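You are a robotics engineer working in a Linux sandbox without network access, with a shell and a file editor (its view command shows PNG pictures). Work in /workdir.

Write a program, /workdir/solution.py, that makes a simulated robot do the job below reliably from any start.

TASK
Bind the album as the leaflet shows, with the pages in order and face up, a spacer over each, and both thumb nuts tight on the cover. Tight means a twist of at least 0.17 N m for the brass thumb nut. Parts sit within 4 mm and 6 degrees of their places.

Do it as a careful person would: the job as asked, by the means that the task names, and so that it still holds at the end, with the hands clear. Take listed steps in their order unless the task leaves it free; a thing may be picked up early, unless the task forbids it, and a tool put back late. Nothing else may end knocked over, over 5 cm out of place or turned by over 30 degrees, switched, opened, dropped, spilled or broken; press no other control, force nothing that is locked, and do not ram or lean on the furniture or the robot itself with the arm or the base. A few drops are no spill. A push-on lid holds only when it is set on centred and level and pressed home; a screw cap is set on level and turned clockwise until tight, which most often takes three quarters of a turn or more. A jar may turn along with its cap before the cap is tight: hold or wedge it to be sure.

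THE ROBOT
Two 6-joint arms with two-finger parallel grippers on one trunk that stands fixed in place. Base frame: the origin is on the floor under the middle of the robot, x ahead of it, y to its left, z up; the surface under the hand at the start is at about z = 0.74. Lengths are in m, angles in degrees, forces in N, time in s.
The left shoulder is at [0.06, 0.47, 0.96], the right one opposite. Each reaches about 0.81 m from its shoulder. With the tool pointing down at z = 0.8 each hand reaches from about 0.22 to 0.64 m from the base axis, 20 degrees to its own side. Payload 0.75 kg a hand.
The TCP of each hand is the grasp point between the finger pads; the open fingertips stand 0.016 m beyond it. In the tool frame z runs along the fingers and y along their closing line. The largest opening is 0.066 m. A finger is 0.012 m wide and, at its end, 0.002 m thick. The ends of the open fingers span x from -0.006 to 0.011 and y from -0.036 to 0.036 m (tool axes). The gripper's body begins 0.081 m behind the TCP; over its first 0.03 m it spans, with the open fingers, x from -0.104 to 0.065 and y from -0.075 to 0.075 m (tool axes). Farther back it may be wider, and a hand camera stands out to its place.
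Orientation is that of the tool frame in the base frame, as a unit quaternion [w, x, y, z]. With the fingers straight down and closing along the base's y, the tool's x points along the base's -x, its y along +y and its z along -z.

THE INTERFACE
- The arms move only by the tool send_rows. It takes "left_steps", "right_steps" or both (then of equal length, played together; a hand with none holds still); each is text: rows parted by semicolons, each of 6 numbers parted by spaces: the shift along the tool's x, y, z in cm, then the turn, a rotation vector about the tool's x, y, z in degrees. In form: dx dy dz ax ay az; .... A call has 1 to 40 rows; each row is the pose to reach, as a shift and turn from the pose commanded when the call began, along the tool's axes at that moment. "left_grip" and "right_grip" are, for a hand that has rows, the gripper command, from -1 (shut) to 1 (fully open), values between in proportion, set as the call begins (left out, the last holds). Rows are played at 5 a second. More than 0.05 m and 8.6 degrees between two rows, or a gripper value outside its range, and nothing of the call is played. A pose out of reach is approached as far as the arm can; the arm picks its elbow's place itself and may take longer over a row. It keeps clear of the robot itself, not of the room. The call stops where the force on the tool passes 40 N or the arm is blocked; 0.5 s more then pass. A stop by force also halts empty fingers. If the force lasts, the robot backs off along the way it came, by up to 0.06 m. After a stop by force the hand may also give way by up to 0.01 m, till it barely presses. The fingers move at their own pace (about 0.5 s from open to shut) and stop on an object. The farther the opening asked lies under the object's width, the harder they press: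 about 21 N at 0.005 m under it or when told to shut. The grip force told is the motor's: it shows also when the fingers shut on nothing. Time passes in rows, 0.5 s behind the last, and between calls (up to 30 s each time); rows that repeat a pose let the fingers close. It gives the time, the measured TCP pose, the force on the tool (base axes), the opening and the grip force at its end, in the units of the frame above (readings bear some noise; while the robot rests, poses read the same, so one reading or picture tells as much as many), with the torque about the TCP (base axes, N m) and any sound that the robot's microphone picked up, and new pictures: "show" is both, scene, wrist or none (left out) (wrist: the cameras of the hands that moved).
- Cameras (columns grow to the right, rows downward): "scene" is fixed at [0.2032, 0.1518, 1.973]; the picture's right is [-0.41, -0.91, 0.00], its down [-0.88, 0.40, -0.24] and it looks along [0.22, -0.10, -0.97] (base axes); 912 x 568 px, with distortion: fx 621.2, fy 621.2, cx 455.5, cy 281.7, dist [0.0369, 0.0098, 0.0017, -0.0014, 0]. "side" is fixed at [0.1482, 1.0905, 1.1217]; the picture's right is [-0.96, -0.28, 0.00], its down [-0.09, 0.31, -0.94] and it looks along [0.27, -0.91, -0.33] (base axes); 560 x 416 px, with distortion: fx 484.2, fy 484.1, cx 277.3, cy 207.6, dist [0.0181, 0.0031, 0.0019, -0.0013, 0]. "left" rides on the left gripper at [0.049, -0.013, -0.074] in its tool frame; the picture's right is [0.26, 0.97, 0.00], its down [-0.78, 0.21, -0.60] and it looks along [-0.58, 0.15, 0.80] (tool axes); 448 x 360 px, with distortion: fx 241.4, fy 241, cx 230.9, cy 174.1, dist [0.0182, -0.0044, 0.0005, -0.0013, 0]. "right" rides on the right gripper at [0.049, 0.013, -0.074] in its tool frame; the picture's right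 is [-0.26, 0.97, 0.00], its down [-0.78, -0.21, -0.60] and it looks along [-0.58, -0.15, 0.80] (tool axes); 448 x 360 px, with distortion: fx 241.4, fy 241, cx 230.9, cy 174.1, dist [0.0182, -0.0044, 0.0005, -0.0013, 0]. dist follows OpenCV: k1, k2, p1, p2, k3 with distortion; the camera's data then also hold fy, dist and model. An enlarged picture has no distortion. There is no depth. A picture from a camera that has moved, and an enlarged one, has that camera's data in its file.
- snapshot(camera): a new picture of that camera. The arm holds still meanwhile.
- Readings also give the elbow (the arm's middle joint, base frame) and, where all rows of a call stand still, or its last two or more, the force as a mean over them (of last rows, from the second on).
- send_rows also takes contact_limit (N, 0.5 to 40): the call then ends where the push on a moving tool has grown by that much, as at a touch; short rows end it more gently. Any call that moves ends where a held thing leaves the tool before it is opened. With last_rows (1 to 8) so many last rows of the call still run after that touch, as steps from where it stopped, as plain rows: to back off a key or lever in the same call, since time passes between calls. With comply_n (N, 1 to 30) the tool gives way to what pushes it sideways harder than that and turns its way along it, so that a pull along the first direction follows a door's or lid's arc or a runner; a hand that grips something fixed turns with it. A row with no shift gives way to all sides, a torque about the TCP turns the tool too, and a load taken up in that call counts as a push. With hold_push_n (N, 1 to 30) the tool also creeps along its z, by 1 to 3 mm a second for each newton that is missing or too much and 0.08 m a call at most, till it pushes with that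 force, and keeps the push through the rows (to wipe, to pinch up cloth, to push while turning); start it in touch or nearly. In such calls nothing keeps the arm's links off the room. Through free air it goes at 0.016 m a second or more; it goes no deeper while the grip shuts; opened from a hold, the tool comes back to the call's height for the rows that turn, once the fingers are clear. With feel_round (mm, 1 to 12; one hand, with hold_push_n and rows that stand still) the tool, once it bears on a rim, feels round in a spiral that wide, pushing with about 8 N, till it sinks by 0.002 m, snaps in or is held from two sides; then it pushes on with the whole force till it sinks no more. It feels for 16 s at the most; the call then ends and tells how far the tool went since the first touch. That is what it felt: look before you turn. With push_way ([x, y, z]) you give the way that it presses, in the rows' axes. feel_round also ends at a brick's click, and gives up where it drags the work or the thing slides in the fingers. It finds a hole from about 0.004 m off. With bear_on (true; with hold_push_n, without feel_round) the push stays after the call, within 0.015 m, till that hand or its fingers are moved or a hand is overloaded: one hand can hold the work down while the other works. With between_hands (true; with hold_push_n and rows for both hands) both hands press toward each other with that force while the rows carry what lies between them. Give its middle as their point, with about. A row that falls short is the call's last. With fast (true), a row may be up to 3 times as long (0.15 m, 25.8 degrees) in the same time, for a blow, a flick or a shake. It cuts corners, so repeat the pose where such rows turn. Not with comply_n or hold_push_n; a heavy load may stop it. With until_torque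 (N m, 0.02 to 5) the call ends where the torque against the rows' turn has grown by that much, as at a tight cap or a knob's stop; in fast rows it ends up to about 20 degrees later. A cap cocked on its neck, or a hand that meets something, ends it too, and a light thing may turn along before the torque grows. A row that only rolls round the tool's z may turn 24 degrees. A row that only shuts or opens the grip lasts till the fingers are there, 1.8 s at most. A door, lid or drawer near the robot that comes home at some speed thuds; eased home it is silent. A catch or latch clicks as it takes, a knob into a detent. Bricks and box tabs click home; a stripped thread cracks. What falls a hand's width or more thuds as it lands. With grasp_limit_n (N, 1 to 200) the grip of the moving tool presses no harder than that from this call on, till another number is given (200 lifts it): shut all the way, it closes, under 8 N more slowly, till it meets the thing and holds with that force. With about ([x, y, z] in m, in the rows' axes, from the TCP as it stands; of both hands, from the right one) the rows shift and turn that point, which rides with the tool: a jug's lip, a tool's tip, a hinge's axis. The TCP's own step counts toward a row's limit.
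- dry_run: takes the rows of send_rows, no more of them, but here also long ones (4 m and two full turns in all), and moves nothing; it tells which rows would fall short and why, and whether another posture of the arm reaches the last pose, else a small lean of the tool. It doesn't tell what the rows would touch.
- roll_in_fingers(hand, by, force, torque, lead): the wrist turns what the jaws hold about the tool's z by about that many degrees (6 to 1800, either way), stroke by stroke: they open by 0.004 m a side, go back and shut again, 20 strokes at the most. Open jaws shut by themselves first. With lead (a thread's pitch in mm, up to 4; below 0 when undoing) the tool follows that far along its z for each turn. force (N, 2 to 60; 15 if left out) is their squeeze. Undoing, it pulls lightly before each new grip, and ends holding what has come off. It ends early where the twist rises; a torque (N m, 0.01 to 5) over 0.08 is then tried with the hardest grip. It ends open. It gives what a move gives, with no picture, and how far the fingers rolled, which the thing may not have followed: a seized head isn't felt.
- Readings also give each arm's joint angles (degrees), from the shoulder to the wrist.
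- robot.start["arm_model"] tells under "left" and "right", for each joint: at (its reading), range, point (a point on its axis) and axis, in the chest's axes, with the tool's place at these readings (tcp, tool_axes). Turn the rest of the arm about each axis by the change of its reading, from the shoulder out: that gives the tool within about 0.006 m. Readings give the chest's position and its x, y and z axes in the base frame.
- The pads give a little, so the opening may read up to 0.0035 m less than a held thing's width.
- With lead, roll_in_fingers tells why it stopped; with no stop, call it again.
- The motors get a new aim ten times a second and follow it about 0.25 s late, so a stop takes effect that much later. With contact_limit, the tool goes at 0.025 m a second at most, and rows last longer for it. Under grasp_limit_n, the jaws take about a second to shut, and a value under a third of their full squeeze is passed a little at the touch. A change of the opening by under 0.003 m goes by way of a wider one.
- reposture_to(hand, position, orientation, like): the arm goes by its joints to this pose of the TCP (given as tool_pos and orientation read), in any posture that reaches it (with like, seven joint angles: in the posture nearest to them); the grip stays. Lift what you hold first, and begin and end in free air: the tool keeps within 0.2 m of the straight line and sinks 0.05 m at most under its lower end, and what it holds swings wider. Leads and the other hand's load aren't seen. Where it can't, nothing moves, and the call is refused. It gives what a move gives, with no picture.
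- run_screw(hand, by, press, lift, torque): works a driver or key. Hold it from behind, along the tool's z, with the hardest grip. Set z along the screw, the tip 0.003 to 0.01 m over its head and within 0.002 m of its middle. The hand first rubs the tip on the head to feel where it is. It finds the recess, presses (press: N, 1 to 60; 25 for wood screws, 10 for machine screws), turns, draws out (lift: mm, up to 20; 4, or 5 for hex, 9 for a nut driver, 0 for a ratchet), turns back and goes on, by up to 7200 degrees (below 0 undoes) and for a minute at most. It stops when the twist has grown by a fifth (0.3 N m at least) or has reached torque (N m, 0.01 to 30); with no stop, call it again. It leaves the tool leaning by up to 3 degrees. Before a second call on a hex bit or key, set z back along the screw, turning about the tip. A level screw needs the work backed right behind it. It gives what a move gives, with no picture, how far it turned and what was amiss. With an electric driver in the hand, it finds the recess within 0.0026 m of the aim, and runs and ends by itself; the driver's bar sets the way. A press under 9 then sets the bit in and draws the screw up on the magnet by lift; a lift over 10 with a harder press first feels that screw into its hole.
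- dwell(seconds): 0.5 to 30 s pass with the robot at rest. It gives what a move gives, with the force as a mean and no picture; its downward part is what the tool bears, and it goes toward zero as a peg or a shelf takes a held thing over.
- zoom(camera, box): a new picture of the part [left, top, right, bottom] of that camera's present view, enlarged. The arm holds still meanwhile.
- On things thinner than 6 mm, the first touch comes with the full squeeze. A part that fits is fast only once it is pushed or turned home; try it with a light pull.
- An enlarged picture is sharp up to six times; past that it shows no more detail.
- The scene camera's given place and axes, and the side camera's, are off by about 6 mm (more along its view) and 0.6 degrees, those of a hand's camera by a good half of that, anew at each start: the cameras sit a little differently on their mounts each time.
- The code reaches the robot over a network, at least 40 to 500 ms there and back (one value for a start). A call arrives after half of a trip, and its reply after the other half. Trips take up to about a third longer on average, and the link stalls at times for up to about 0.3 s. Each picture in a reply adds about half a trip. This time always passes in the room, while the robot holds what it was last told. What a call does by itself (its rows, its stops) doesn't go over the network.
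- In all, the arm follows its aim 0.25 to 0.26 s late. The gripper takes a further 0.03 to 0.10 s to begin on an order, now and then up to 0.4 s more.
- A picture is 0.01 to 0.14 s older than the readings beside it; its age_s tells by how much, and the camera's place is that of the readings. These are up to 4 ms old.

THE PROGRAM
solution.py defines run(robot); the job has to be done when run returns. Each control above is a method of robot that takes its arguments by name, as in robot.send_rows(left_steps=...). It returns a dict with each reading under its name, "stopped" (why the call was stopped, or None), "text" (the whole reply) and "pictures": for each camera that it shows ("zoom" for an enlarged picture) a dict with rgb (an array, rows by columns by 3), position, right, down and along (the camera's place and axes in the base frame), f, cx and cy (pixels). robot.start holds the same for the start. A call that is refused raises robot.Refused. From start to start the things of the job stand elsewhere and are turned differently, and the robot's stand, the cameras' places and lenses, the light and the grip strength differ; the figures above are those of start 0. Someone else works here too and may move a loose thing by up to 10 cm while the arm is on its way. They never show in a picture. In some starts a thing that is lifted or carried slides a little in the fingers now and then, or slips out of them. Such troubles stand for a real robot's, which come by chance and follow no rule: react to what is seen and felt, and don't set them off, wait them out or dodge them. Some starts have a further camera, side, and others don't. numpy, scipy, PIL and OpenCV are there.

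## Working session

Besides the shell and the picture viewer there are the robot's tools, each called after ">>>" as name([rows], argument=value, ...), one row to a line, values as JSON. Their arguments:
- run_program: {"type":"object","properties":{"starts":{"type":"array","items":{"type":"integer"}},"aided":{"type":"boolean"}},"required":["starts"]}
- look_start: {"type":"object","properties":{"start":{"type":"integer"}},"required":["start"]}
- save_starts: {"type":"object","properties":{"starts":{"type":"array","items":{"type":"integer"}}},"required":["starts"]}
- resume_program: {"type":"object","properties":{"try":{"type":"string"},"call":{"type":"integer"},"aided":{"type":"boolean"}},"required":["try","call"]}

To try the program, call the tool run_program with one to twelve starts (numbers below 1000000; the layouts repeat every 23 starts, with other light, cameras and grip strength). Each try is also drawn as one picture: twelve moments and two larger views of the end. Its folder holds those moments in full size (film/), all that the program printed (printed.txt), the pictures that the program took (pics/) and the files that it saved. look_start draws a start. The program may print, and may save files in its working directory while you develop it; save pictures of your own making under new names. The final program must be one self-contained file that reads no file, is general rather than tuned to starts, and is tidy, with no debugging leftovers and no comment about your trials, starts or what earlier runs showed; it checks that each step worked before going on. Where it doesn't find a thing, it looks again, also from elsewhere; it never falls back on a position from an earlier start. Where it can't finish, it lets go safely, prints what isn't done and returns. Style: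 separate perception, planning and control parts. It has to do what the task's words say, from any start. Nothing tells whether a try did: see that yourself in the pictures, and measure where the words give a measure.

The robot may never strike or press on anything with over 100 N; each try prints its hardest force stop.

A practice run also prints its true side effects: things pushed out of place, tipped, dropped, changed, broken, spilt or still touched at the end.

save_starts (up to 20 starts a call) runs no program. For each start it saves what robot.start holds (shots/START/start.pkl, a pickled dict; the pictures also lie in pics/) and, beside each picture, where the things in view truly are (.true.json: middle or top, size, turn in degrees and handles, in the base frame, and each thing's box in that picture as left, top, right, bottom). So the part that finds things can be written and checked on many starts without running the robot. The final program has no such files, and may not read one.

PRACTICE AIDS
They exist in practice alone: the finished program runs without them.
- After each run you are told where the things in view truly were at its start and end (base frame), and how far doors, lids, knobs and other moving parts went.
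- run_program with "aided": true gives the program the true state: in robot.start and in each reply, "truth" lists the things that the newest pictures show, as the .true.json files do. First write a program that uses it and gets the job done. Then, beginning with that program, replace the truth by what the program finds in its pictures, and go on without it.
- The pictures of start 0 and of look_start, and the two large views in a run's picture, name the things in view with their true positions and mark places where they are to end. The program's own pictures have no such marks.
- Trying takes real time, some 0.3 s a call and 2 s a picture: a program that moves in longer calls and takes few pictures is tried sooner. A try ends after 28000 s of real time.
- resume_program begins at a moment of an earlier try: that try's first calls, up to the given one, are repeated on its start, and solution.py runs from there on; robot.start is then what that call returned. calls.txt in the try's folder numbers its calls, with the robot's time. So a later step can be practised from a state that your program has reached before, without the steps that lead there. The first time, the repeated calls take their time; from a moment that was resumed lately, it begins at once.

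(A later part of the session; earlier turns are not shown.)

```bash
cd /workdir; grep -v -e ' off ' -e '\] look' -e settle runs/022*/say.txt | sed 's/album \[.*//' | cut -c1-150
```

```text
[121] hop purple page left tilt 0 [0.58  0.492] -> [0.4   0.088] -105 []
[129] placed 0.0331 [-0.6 -1.4  3.1  0.1 -0.3  0. ]
[131] fetch purple page tilt 0 cost 2.8
[141] post True 0.86 [ 5.3 -3.1  0.7  2.8] [-11.8   4.2   0.3  -0.4   0.4  -0.5]
[142] sight purple page share 0.99 0.91 rel [ 2.94  2.89 83.36 -0.1  -0.21 -0.01] surprise [ 0.1 -1.6 -0.6  0.2 -0.2 -0.4] 
[144] sight purple page share 0.99 0.91 rel [-0.97 -0.6  79.83  0.07  0.13  0.04] surprise [-0.9  0.4  1.   0.1  0.1  0. ] 
[148] sight purple page share 0.94 0.88 rel [-0.28 -0.09 67.95  0.05 -0.18  0.09] surprise [-0.3 -0.1 -0.  -0.1 -0.1  0. ] 
[148] CHECKPOINT threaded purple page
[150] sight purple page share 0.98 0.84 rel [-1.44  0.02 29.94 -0.25  0.14 -0.33] surprise [-0.2 -0.3  0.1 -0.4  0.1 -0.2] 
[154] sight purple page share 0.94 0.86 rel [-1.3  -0.3  27.32 -0.13  0.27 -0.08] surprise [-1.3 -0.3  0.3 -0.1  0.3 -0.1] 
[154] CHECKPOINT done purple page
[154] fetch spacer tilt 0 cost 1.7
[162] post True 0.85 [ 5.7 -2.9  0.8  2.8] [-10.7   3.9  -0.   -0.2   0.1  -0.2]
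[163] sight spacer share 1.00 0.80 rel [ 3.08  3.88 85.97 -0.6  -0.13  0.68] surprise [-0.6 -0.7  0.5 -0.3 -0.3  0.6] 
[165] sight spacer share 0.99 0.79 rel [-1.12  1.14 81.33 -0.11 -0.29 -0.04] surprise [-1.1  1.   1.8 -0.1 -0.3 -0.3] 
[168] sight spacer share 1.00 0.76 rel [-0.48  0.06 67.97 -0.01  0.23 -0.34] surprise [-0.1 -0.2  0.  -0.   0.  -0.2] 
[168] CHECKPOINT threaded spacer
[170] sight spacer share 0.98 0.77 rel [-0.45 -0.6  31.2   0.02  0.09 -0.3 ] surprise [-0.3 -0.2  0.3  0.  -0.   0. ] 
[174] sight spacer share 0.97 0.83 rel [-0.29 -0.06 29.13 -0.08 -0.08  0.42] surprise [-0.3 -0.1  0.1 -0.1 -0.1  0.4] 
[174] CHECKPOINT done spacer
[174] hop yellow page left tilt 0 [0.326 0.433] -> [0.416 0.081] -120 []
[182] placed 0.03 [-0.4 -2.4  4.1 -0.2 -0.3  0.3]
[184] fetch yellow page tilt 0 cost 3.0
[194] post True 0.87 [ 5.4 -2.9  0.7  2.8] [-11.    3.8   0.1   0.1   0.2  -0. ]
[195] sight yellow page share 0.99 0.86 rel [ 0.6   3.78 85.72 -0.11 -0.27 -0.28] surprise [-0.7  0.7 -0.7 -0.1 -0.2 -0.2] 
[197] sight yellow page share 0.90 0.86 rel [-1.09  1.06 80.55  0.11  0.27 -0.09] surprise [-1.2  1.2  1.7  0.2  0.2 -0.1] 
[203] sight yellow page share 0.97 0.86 rel [-0.47 -0.38 68.89  0.07  0.36  0.02] surprise [ 0.3 -0.1  0.2  0.   0.2  0.1] 
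[203] CHECKPOINT threaded yellow page
[205] sight yellow page share 0.96 0.84 rel [-0.56 -0.55 41.03  0.13  0.62  0.  ] surprise [-0.3 -0.5  0.1 -0.   0.1  0.1] 
[209] sight yellow page share 0.94 0.84 rel [-0.81 -0.57 38.09  0.04  0.45 -0.75] surprise [-0.8 -0.6  0.1  0.   0.4 -0.7] 
[209] CHECKPOINT done yellow page
[209] fetch spacer tilt 10 cost 3.8
[217] post True 0.88 [ 5.8 -2.9  0.7  2.8] [-12.7   2.6   0.2   0.1   0.4  -0.7]
[218] sight spacer share 0.99 0.79 rel [ 3.21  3.12 85.78  0.37  0.32  0.47] surprise [ 1.6 -3.7  0.7  0.3 -0.1 -0.2] 
[220] sight spacer share 0.98 0.83 rel [ 0.38  2.09 80.   -0.17 -0.29 -0.2 ] surprise [-0.2  2.   1.   0.  -0.3 -0.2] 
[226] sight spacer share 0.99 0.75 rel [-0.36 -0.14 68.3   0.09 -0.25  0.37] surprise [ 0.3 -0.3  0.2  0.1  0.   0.2] 
[226] CHECKPOINT threaded spacer
[228] sight spacer share 0.93 0.79 rel [-0.58 -0.55 42.    0.04 -0.06  0.11] surprise [ 0.2  0.5  0.2 -0.2 -0.  -0. ] 
[232] sight spacer share 0.98 0.79 rel [-0.6  -0.44 39.98  0.28 -0.02 -0.52] surprise [-0.6 -0.4 -0.   0.3 -0.  -0.5] 
[232] CHECKPOINT done spacer
[232] hop pink page left tilt -10 [0.497 0.225] -> [0.382 0.071] -90 []
[240] placed 0.0304 [-1.2 -1.1  3.8 -0.  -0.1  0. ]
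[242] fetch pink page tilt 0 cost 2.0
[251] post True 0.83 [ 5.8 -3.1  0.8  2.7] [-11.1   3.7  -0.   -0.    0.2  -0.1]
[252] sight pink page share 0.99 0.83 rel [ 0.95  3.4  85.22  0.47  0.21 -0.12] surprise [-1.   3.2 -0.1  0.4  0.4 -0.3] 
[254] sight pink page share 0.99 0.78 rel [-0.    2.21 79.47 -0.16 -0.25 -0.32] surprise [-0.6  1.1  1.5 -0.  -0.  -0.4] 
[258] sight pink page share 0.96 0.84 rel [-0.57  0.16 68.87 -0.15 -0.15 -0.03] surprise [-0.2  0.4  0.2 -0.3 -0.1 -0.2] 
[258] CHECKPOINT threaded pink page
[260] sight pink page share 0.95 0.76 rel [-0.89 -0.54 51.49 -0.22  0.36 -0.16] surprise [ 0.2 -0.3  0.3  0.1  0.3  0.1] 
[264] sight pink page share 0.93 0.78 rel [-0.99 -0.56 49.06 -0.04  0.55  0.01] surprise [-1.  -0.6  0.1 -0.   0.5  0. ] 
[264] CHECKPOINT done pink page
[264] hop spacer right tilt 26 [ 0.562 -0.075] -> [ 0.442 -0.558] -120 []
[272] placed 0.0207 [-2.2  0.2  3.2  0.2  0.6  0.3]
[274] fetch spacer tilt 0 cost 0.9
[281] post True 0.88 [ 5.5 -2.9  0.7  2.8] [-11.2   4.2   0.1  -0.    0.1  -0.2]
[282] sight spacer share 0.65 0.76 rel [ 3.5   7.32 86.45  0.24  0.37  1.05] surprise [0.1 3.2 0.1 0.2 0.3 0.6] 
[284] sight spacer share 0.60 0.87 rel [-1.52 -0.78 82.25 -0.12  0.29 -0.68] surprise [-2.3 -0.5  2.5 -0.1  0.1 -0.5] 
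[293] sight spacer share 0.64 0.77 rel [ 1.14  3.42 74.02  0.24  0.05 -0.29] surprise [ 1.5  2.9 -0.6  0.1 -0.   0. ] 
[295] sight spacer share 0.60 0.81 rel [-0.81  1.06 79.5   0.14 -0.05  0.1 ] surprise [-0.3  0.2  0.1  0.   0.  -0.2] 
[299] sight spacer share 0.62 0.86 rel [-0.85  3.49 74.82  0.26  0.31  0.15] surprise [-0.4  3.4  0.9 -0.1  0.1  0.2] 
[301] sight spacer share 0.66 0.76 rel [-0.41 -0.31 78.23  0.27  0.03 -0.09] surprise [ 0.2  0.5 -0.6  0.1 -0.1 -0. ] 
[310] sight spacer share 0.64 0.87 rel [-0.47  3.7  75.35  0.15  0.34 -0.22] surprise [-0.5  2.8  0.9 -0.   0.2 -0.1] 
[312] sight spacer share 0.58 0.82 rel [ 0.33 -1.99 78.21 -0.02 -0.14 -0.21] surprise [-0.2 -1.4 -0.3  0.1 -0.   0.1] 
[316] sight spacer share 0.64 0.88 rel [-1.84  3.65 75.6  -0.08  0.2  -0.43] surprise [-0.2  2.8  0.7 -0.1  0.1 -0.6] 
[318] sight spacer share 0.70 0.75 rel [-0.27  4.79 78.37 -0.05 -0.01  0.1 ] surprise [ 0.2  3.7 -0.8  0.  -0.1  0.1] 
[321] sight spacer share 0.67 0.86 rel [-0.86  3.49 75.77  0.14  0.28  0.22] surprise [-0.3  2.4  0.9 -0.   0.2  0.3] 
[323] sight spacer share 0.89 0.84 rel [ 3.1   3.06 76.7   0.17 -0.24  0.14] surprise [ 2.4  3.8 -1.5  0.2 -0.1  0.2] 
[330] sight spacer share 0.87 0.81 rel [-0.54 -0.59 68.4   0.1   0.03  0.16] surprise [-0.2 -0.1  0.2 -0.1 -0.1  0. ] 
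[330] CHECKPOINT threaded spacer
[332] sight spacer share 0.86 0.78 rel [-1.59 -0.83 52.97 -0.01 -0.01 -0.23] surprise [-0.1 -0.1  0.   0.2 -0.  -0.2] 
[336] sight spacer share 0.95 0.79 rel [-0.51  0.4  51.32  0.    0.04 -0.15] surprise [-0.5  0.4  0.3  0.   0.  -0.1] 
[336] CHECKPOINT done spacer
[336] fetch cover tilt 0 cost 2.9
[343] sight cover share 0.93 0.80 rel [ 3.67  5.2  87.17  0.32  0.87 -0.35] surprise [-1.  -1.6  3.   0.5  1.2 -0.1] 
[345] sight cover share 0.83 0.82 rel [ 0.18  0.11 79.22 -0.24 -0.54 -0.17] surprise [-0.1  0.1  0.3 -0.3 -0.4 -0.2] 
[348] sight cover share 0.78 0.77 rel [-0.87 -0.08 67.49  0.04  0.33 -0.08] surprise [ 0.1 -0.3 -0.3  0.1  0.1  0.1] 
[348] CHECKPOINT threaded cover
[350] sight cover share 0.81 0.79 rel [-0.96 -0.31 62.72  0.2   0.47  0.14] surprise [ 0.  -0.1  0.1  0.2  0.1  0.2] 
[354] sight cover share 0.95 0.84 rel [-1.29  0.04 60.48 -0.    0.68  0.64] surprise [-1.3  0.   0.5 -0.   0.7  0.6] 
[354] CHECKPOINT done cover
[354] real 539.1165742874146
```

```bash
cd /workdir; ls; ls dev dev/src; wc -l dev/src/*.py; cat dev/build.sh; cat dev/devlog.py; cat dev/x3.py
```

```text
dev
pics
runs
shots
solution.py
start0
dev:
a12.py
a13.py
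a14.py
a15.py
a16.py
a17.py
a18.py
a19.py
a20.py
a21.py
a22.py
a23.py
b1.py
b2.py
b3.py
b4.py
b5.py
b6.py
b7.py
b8.py
build.sh
devlog.py
e1.py
e2.py
e3.py
e4.py
e5.py
e6.py
e7.py
e8.py
e9.py
explib.py
gridlib.py
layouts.py
lib.py
plot.py
simplan.py
src
x1.py
x2.py
x3.py

dev/src:
s0_base.py
s1_parts.py
s2_vision.py
s3_find.py
s4_plan.py
s5_arm.py
s6_job.py
s7_bind.py
  167 dev/src/s0_base.py
  174 dev/src/s1_parts.py
  241 dev/src/s2_vision.py
  158 dev/src/s3_find.py
  172 dev/src/s4_plan.py
  178 dev/src/s5_arm.py
  182 dev/src/s6_job.py
  160 dev/src/s7_bind.py
 1432 total
#!/bin/bash
cd /workdir && cat dev/src/s*.py dev/devlog.py dev/$1 > solution.py && python -c "import solution"


import pickle, traceback, time
LOG = []
TEXT = []
def note(tag, **kw):
    for k, v in list(kw.items()):
        if isinstance(v, View):
            kw[k] = dict(rgb=v.rgb.astype(np.uint8), f=v.focal[0], fy=v.focal[1], cx=v.centre[0], cy=v.centre[1], dist=v.dist, pose=v.pose.copy(), hidden=np.packbits(v.hidden))
    LOG.append((tag, kw))
def say(*a):
    TEXT.append('[%d] ' % CALLS[0] + ' '.join(str(x) for x in a))
def mmdeg(o):
    return np.round(np.asarray(o) * [1e3, 1e3, 1e3, 1, 1, 1][:len(o)], 1)
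CALLS = [0]
class Counted:
    def __init__(self, robot): self._r = robot; self.start = robot.start; self.Refused = robot.Refused
    def __getattr__(self, name):
        f = getattr(self._r, name)
        def call(**kw):
            r = f(**kw); CALLS[0] += 1
            LOG.append(('call', dict(name=name, kw=kw, reply={k: v for k, v in r.items() if k not in ('pictures',)})))
            return r
        return call
def save_log():
    pickle.dump(LOG, open('log.pkl', 'wb'))
    open('say.txt', 'w').write('\n'.join(TEXT) + '\n')
np.set_printoptions(suppress=True, linewidth=200)
import io, sys as _sys
def _freeze(o):
    if isinstance(o, Kind): return ('Kind', o.name)
    if isinstance(o, Counted): return ('robot',)
    if isinstance(o, type) and globals().get(o.__name__) is o: return ('class', o.__name__)
def checkpoint(tag, state):
    f = io.BytesIO(); p = pickle.Pickler(f); p.persistent_id = _freeze; p.dump(state)
    STATES[CALLS[0]] = f.getvalue(); say('CHECKPOINT', tag)
STATES = {}
def restore(folder, call, robot):
    def thaw(i):
        return robot if i[0] == 'robot' else globals()[i[1]] if i[0] == 'class' else {k.name: k for k in KIT}[i[1]]
    u = pickle.Unpickler(io.BytesIO(pickle.load(open(f'/workdir/runs/{folder}/states.pkl', 'rb'))[call])); u.persistent_load = thaw
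    CALLS[0] = call
    return u.load()
_save = save_log
def save_log():
    _save(); pickle.dump(STATES, open('states.pkl', 'wb'))

def run(robot):
    robot = Counted(robot); t0 = time.time()
    try:
        binder = restore('020_start2', 121, robot); binder.__dict__.pop("top"); binder.count = 4; binder.watch.post = None
        for kind in STACK[4:]:
            binder.thread(kind); checkpoint('done ' + kind.name, binder)
    except Exception:
        say(traceback.format_exc())
    say('real', time.time() - t0)
    save_log()
```

```bash
cd /workdir; cat dev/src/s0_base.py dev/src/s1_parts.py
```

```text
"""Binds a post album with two arms.

The right arm threads every part on the posts while the left arm's camera
watches from the side. Both arms carry parts to where the right arm can work.
Poses are 4x4 matrices. A hand's pose is that of the point between its
fingertips, with the tool's axes. Lengths are in m, angles in degrees.
"""
import itertools

import cv2
import numpy as np
from scipy.fft import irfft2, rfft2
from scipy.ndimage import map_coordinates
from scipy.spatial.transform import Rotation

MM = 0.001
TABLE = 0.74
UP = np.array([0.0, 0.0, 1.0])


class Trouble(Exception):
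    """A step did not work."""


# =============================================================================
# Geometry
# =============================================================================

def shift(x=0.0, y=0.0, z=0.0):
    pose = np.eye(4)
    pose[:3, 3] = x, y, z
    return pose


def turn(x=0.0, y=0.0, z=0.0):
    """The pose of a rotation vector."""
    pose = np.eye(4)
    pose[:3, :3] = cv2.Rodrigues(np.radians([x, y, z]))[0]
    return pose


def flat(x, y, yaw, z=TABLE):
    return shift(x, y, z) @ turn(z=yaw)


def inverse(pose):
    return np.linalg.inv(pose)


def place_of(pose):
    return pose[:3, 3].copy()


def yaw_of(pose):
    return np.degrees(np.arctan2(pose[1, 0] - pose[0, 1], pose[0, 0] + pose[1, 1]))


def lean_of(pose):
    return np.degrees(np.arccos(min(1.0, abs(pose[2, 2]))))


def turn_of(pose):
    return Rotation.from_matrix(pose[:3, :3]).as_rotvec(degrees=True)


def carry(pose, points):
    return np.asarray(points, float) @ pose[:3, :3].T + pose[:3, 3]


def offset(start, end):
    """Shift and rotation vector, in outer axes, that take one pose to another."""
    return np.r_[place_of(end) - place_of(start), turn_of(end @ inverse(start))]


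def displaced(pose, by):
    """The pose after an offset."""
    result = turn(*by[3:]) @ pose
    result[:3, 3] = pose[:3, 3] + by[:3]
    return result


def raised(pose, height):
    return shift(z=height) @ pose


def wrapped(angle, period=360.0):
    return (angle + period / 2) % period - period / 2


def length(vectors):
    return np.linalg.norm(vectors, axis=-1)


def unit(vectors):
    return vectors / np.maximum(length(vectors), 1e-12)[..., None]


DOWN = turn(y=180)


# =============================================================================
# The arms' build
# =============================================================================

TIP = shift(0.0026, 0.0, 0.016)


class Linkage:
    """Kinematics, sag and friction of one arm."""

    UPPER, CRANK, FORE, HAND = 0.3, 0.06, 0.3, 0.2
    LOWEST = np.array([-110.0, -60.0, 26.0, -75.0, 12.0, -173.0])
    HIGHEST = np.array([110.0, 68.0, 150.0, 75.0, 123.0, 173.0])

    def __init__(self, side):
        self.mirror = -1 if side == "left" else 1
        self.shoulder = np.array([0.06, -0.47 * self.mirror, 0.96])

    def frames(self, q):
        """The frame at each joint, and the hand's."""
        m = self.mirror
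        links = (shift(*self.shoulder) @ turn(z=m * q[0]), turn(y=q[1]),
                 shift(self.CRANK, 0, self.UPPER) @ turn(y=q[2]),
                 shift(z=self.FORE) @ turn(z=m * q[3]), turn(y=q[4]), turn(z=m * q[5]),
                 shift(z=self.HAND) @ TIP)
        return list(itertools.accumulate(links, np.matmul))

    def hand(self, q):
        return self.frames(q)[-1]

    def joints(self, hand):
        """Joint angles for one hand pose or many; too far, the elbow comes out straight."""
        wrist = hand[..., :3, :] @ np.r_[-place_of(TIP) - self.HAND * UP, 1] - self.shoulder
        x, y, z = np.moveaxis(wrist, -1, 0)
        upper, crank = np.hypot(self.CRANK, self.UPPER), np.arctan2(self.CRANK, self.UPPER)
        bend = np.arccos(np.clip((length(wrist) ** 2 - upper ** 2 - self.FORE ** 2) / (2 * upper * self.FORE), -1, 1))
        slope = np.arctan2(np.hypot(x, y), z) + np.arctan2(upper * np.sin(bend), self.FORE + upper * np.cos(bend))
        swing = np.arctan2(y, x)
        across = np.stack([-np.sin(swing), np.cos(swing), 0 * x], -1)
        along = np.stack([np.cos(swing) * np.sin(slope), np.sin(swing) * np.sin(slope), np.cos(slope)], -1)
        rest = np.stack([np.cross(across, along), across, along], -2) @ hand[..., :3, :3]
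        m = self.mirror
        return np.degrees(np.stack([m * swing, slope - bend - crank, bend + crank,
                                    m * np.arctan2(rest[..., 1, 2], rest[..., 0, 2]),
                                    np.arccos(np.clip(rest[..., 2, 2], -1, 1)),
                                    m * np.arctan2(rest[..., 2, 1], -rest[..., 2, 0])], -1))

    def slack(self, hand):
        """Degrees to the nearest limit of a joint; below 0 the pose is out of reach."""
        q = self.joints(hand)
        return np.minimum(q - self.LOWEST, self.HIGHEST - q).min(-1)

    def axes(self, frames):
        m = self.mirror
        return np.array([m * frames[0][:3, 2], frames[1][:3, 1], frames[2][:3, 1],
                         m * frames[3][:3, 2], frames[4][:3, 1], m * frames[5][:3, 2]])

    def play(self, q):
        """Least and most that each joint comes to rest beyond its aim."""
        frames = self.frames(q)
        shoulder, _, elbow, wrist, _, _, hand = (place_of(frame) for frame in frames)
        fore = (wrist - elbow) + 0.5 * (hand - wrist)
        weights = [0 * UP, elbow - shoulder + 0.6 * fore, fore] + 2 * [hand - wrist] + [0 * UP]
        load = (self.axes(frames) * np.cross(weights, -UP)).sum(1)
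        sag = load * [0, 3.3, 1.6, 3.3, 3.0, 0]
        friction = [0.27, 0.2, 0.3, 0.15, 0.12, 0.29] + abs(load) * [0, 1.45, 0.6, 0.5, 0.5, 0]
        return sag - friction, sag + friction


# =============================================================================
# The parts
# =============================================================================

def box(x0, x1, y0, y1):
    return np.array([[x0, y0], [x1, y0], [x1, y1], [x0, y1]], float)


def ring(x, y, radii, corners=20, phase=0.0):
    """A polygon round a point; several radii take turns."""
    angles = np.radians(phase) + np.arange(corners) * 2 * np.pi / corners
    return [x, y] + np.resize(radii, corners)[:, None] * np.c_[np.cos(angles), np.sin(angles)]


class Outline:
    """Points along a part's edges. Corners are given in mm."""

    def __init__(self):
        self.rows = np.zeros((0, 9))
        self.rods = []

    def edge(self, start, end, spacing, side=(0, 0, 0)):
        """A straight edge; with a side, it shows only from that side."""
        start, end = np.array(start, float), np.array(end, float)
        count = max(1, int(length(end - start) / spacing))
        points = start + np.outer((np.arange(count) + 0.5) / count, end - start)
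        rest = np.tile(np.r_[unit(end - start), side], (count, 1))
        self.rows = np.r_[self.rows, np.c_[points * MM, rest]]
        return self

    def loop(self, corners, z, spacing=2.5, side=0):
        """A level polygon whose edges count from outside (side 1), from inside (-1) or always."""
        for a, b in zip(corners, np.roll(corners, -1, 0)):
            self.edge([*a, z], [*b, z], spacing, side * np.array([b[1] - a[1], a[0] - b[0], 0]))
        return self

    def rod(self, x, y, radius, heights):
        """An upright cylinder, whose flanks depend on the point of view."""
        self.rods.append((np.array([[x, y, z] for z in heights]) * MM, radius * MM))
        return self

    def seen_from(self, eye):
        points, tangents, sides = np.split(self.rows, 3, axis=1)
        facing = ((eye - points) * sides).sum(1) >= 0
        for axis, radius in self.rods:
            flank = radius * unit(np.cross(eye - axis[0], UP))
            points = np.r_[points, axis + flank, axis - flank]
            tangents = np.r_[tangents, np.tile(UP, (2 * len(axis), 1))]
            facing = np.r_[facing, np.ones(2 * len(axis), bool)]
        return points, tangents, facing


class Kind:
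    """What one kind of part looks like and where it is gripped.

    A part's frame lies on its underside, midway between its holes, with x
    away from the spine. Lengths are given in mm and kept in m.
    """

    def __init__(self, name, body, thickness, height, paint, grips, period=360):
        self.name, self.period, self.paint = name, period, paint
        self.body = body * MM
        self.thickness, self.height = thickness * MM, height * MM
        self.grips = [(np.array(point) * MM, way, width * MM) for point, way, width in grips]
        self.middle = np.r_[(self.body.min(0) + self.body.max(0)) / 2, 0.0]
        self.radius = length(self.body - self.middle[:2]).max()
        self.outline = Outline().loop(body, thickness, side=0 if thickness > 5 else -1).loop(body, 0, side=1)

    def with_holes(self):
        for y in POSTS:
            self.outline.loop(ring(0, y, 3.1, 12), self.thickness / MM)
        return self


POSTS = (-32, 32)
POST_TOP = 73 * MM
MAT, WOOD, BLUE, DARK = (66, 65, 63), (212, 178, 125), (55, 73, 103), (25, 22, 20)


def page(name, colour, photo, tab, ornament, ways):
    body = np.r_[box(-14, 138, -54, 54)[:2], box(138, 151, tab - 9, tab + 9), box(-14, 138, -54, 54)[2:]]
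    paint = [(body, colour), (box(12.5, 62.5, -33, 41), (235, 232, 225)), (box(14.5, 60.5, -31, 4), photo[0]),
             (box(14.5, 60.5, 4, 39), photo[1]), (ornament, WOOD)]
    grips = [((86 + out * np.cos(np.radians(way)), out * np.sin(np.radians(way)), 2), way, width)
             for way, width, out in ways]
    kind = Kind(name + " page", body, 2, 11, paint, grips).with_holes()
    kind.outline.loop(ornament, 11)
    return kind


HOUSE = np.array([[71, -15], [101, -15], [101, 5], [86, 18], [71, 5]], float)
PAGES = [
    page("orange", (238, 142, 58), ((70, 50, 80), (170, 100, 85)), -41, ring(86, 0, 16, 32),
         [(way, 32, 0) for way in range(0, 180, 20)]),
    page("green", (90, 160, 86), ((85, 115, 65), (185, 195, 210)), -20, HOUSE, [(0, 30, 0), (90, 33, 1.5)]),
    page("purple", (150, 92, 178), ((45, 40, 42), (55, 45, 48)), 0, ring(86, 0, (19, 11.5), 10, 90),
         [(way, 33, 2.5) for way in range(18, 360, 72)]),
    page("yellow", (240, 218, 75), ((130, 180, 170), (140, 180, 220)), 20, ring(86, 0, 18, 6),
         [(way, 31, 0) for way in (30, 90, 150)]),
    page("pink", (238, 155, 172), ((90, 125, 65), (180, 190, 205)), 41, ring(86, 0, (18, 16, 13, 16), 24),
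         [(way, 31, 0) for way in (30, 90, 150)]),
]

BOARD, PLAQUE, LINING = box(-15.7, 139.7, -55.7, 55.7), box(44, 106, -17, 17), box(15, 135, -50, 50)
STRIPS = box(23, 134, 32, 44.5), box(23, 134, -44.5, -32)
COVER = Kind("cover", BOARD, 5, 14, [(BOARD, BLUE), (PLAQUE, WOOD)] + [(s, (230, 140, 165)) for s in STRIPS],
             [((66, 0, 5), 90, 34)]).with_holes()
COVER.outline.loop(PLAQUE, 14).loop(STRIPS[0], 5).loop(STRIPS[1], 5)

BACK = Kind("back", BOARD, 5, 73, [(BOARD, BLUE), (LINING, (228, 215, 180))],
            [((0, y, 22), way, 5) for y in POSTS for way in range(-60, 61, 20)])
BACK.outline.loop(LINING, 5)
for post in POSTS:
    BACK.outline.rod(0, post, 2.5, range(8, 64, 4))

BAR = box(-11, 11, -54, 54)
SPACER = Kind("spacer", BAR, 9, 9, [(BAR, (175, 140, 98))] + [(ring(0, y, 3.1), DARK) for y in POSTS],
              [((0, 0, 0), 0, 22), ((0, 0, 0), 20, 27), ((0, 0, 0), -20, 27), ((0, 0, 0), 40, 37),
               ((0, 0, 0), -40, 37)], period=180).with_holes()
for corner in BAR:
    SPACER.outline.edge([*corner, 0.5], [*corner, 8.5], 1.0, [corner[0], 0, 0])

DISC = ring(0, 0, 12, 32)
NUT = Kind("nut", DISC, 12, 12, [(DISC, (135, 102, 42)), (ring(0, 0, 2.5), DARK)],
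           [((0, 0, 0), way, 24) for way in range(0, 180, 15)], period=0)
NUT.outline.loop(ring(0, 0, 2.5, 10), 12)

STACK = [kind for sheet in PAGES for kind in (sheet, SPACER)] + [COVER]
KIT = [BACK] + STACK + [NUT, NUT]


def level_of(count):
    """The height of the stack with so many parts on the back."""
    return BACK.thickness + sum(kind.thickness for kind in STACK[:count])


def album_outline(count, whole):
    """The edges of the back and its posts under so many parts; if whole, also those of the parts."""
    outline = Outline().loop(BOARD, 4.7, 1.5, side=-1).loop(BOARD, 0.3, 1.5, side=1)
    for y in POSTS:
        outline.rod(0, y, 2.38, np.arange(level_of(count) / MM + 1.5, 72.5, 0.6))
        outline.loop(ring(0, y, 2.2, 12), 72.8, side=-1)
    if count == 0:
        outline.loop(LINING, 5)
    for index, kind in enumerate(STACK[:count] if whole else []):
        outline.rows = np.r_[outline.rows, kind.outline.rows + np.eye(9)[2] * level_of(index)]
    return outline


def block(kind, pose, margin):
    """The box that a part fills, grown by a margin in mm."""
    low, high = kind.body.min(0) / MM, kind.body.max(0) / MM
    return pose, (*low - margin, -margin), (*high + margin, kind.thickness / MM + margin)


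def finger_outline(opening):
    """The edges of both fingers that stand out in the hand's own camera."""
    outline = Outline()
    for side in (1, -1):
        tip = np.array([0.0, side * opening / 2 / MM, 0.0])
        inner, outer = np.array([-0.349, 0.095 * side, -1]), np.array([0.202, 0.431 * side, -1])
        heel, toe = tip + [-4.85, 0, 0], tip + [4.95, 1.93 * side, 0]
        outline.edge(tip + [-3, 0, 0], tip + [3, 0, 0], 0.6)
        outline.edge(heel + 2 * inner, heel + 20 * inner, 1.0).edge(toe + 2 * outer, toe + 14 * outer, 0.8)
    return outline


def finger_corners(opening, side):
    """Corners round one finger, in the hand's frame."""
    corners = np.array([[6, -1, 1], [-6, -1, 1], [6, 3, 1], [-6, 3, 1], [12, 9, -16], [-19, 2, -38],
                        [12, 45, -30], [0, 60, -45], [-25, 50, -60], [-29, 4, -62]])
    return (corners * MM + [0, opening / 2, 0]) * [1, side, 1]
```

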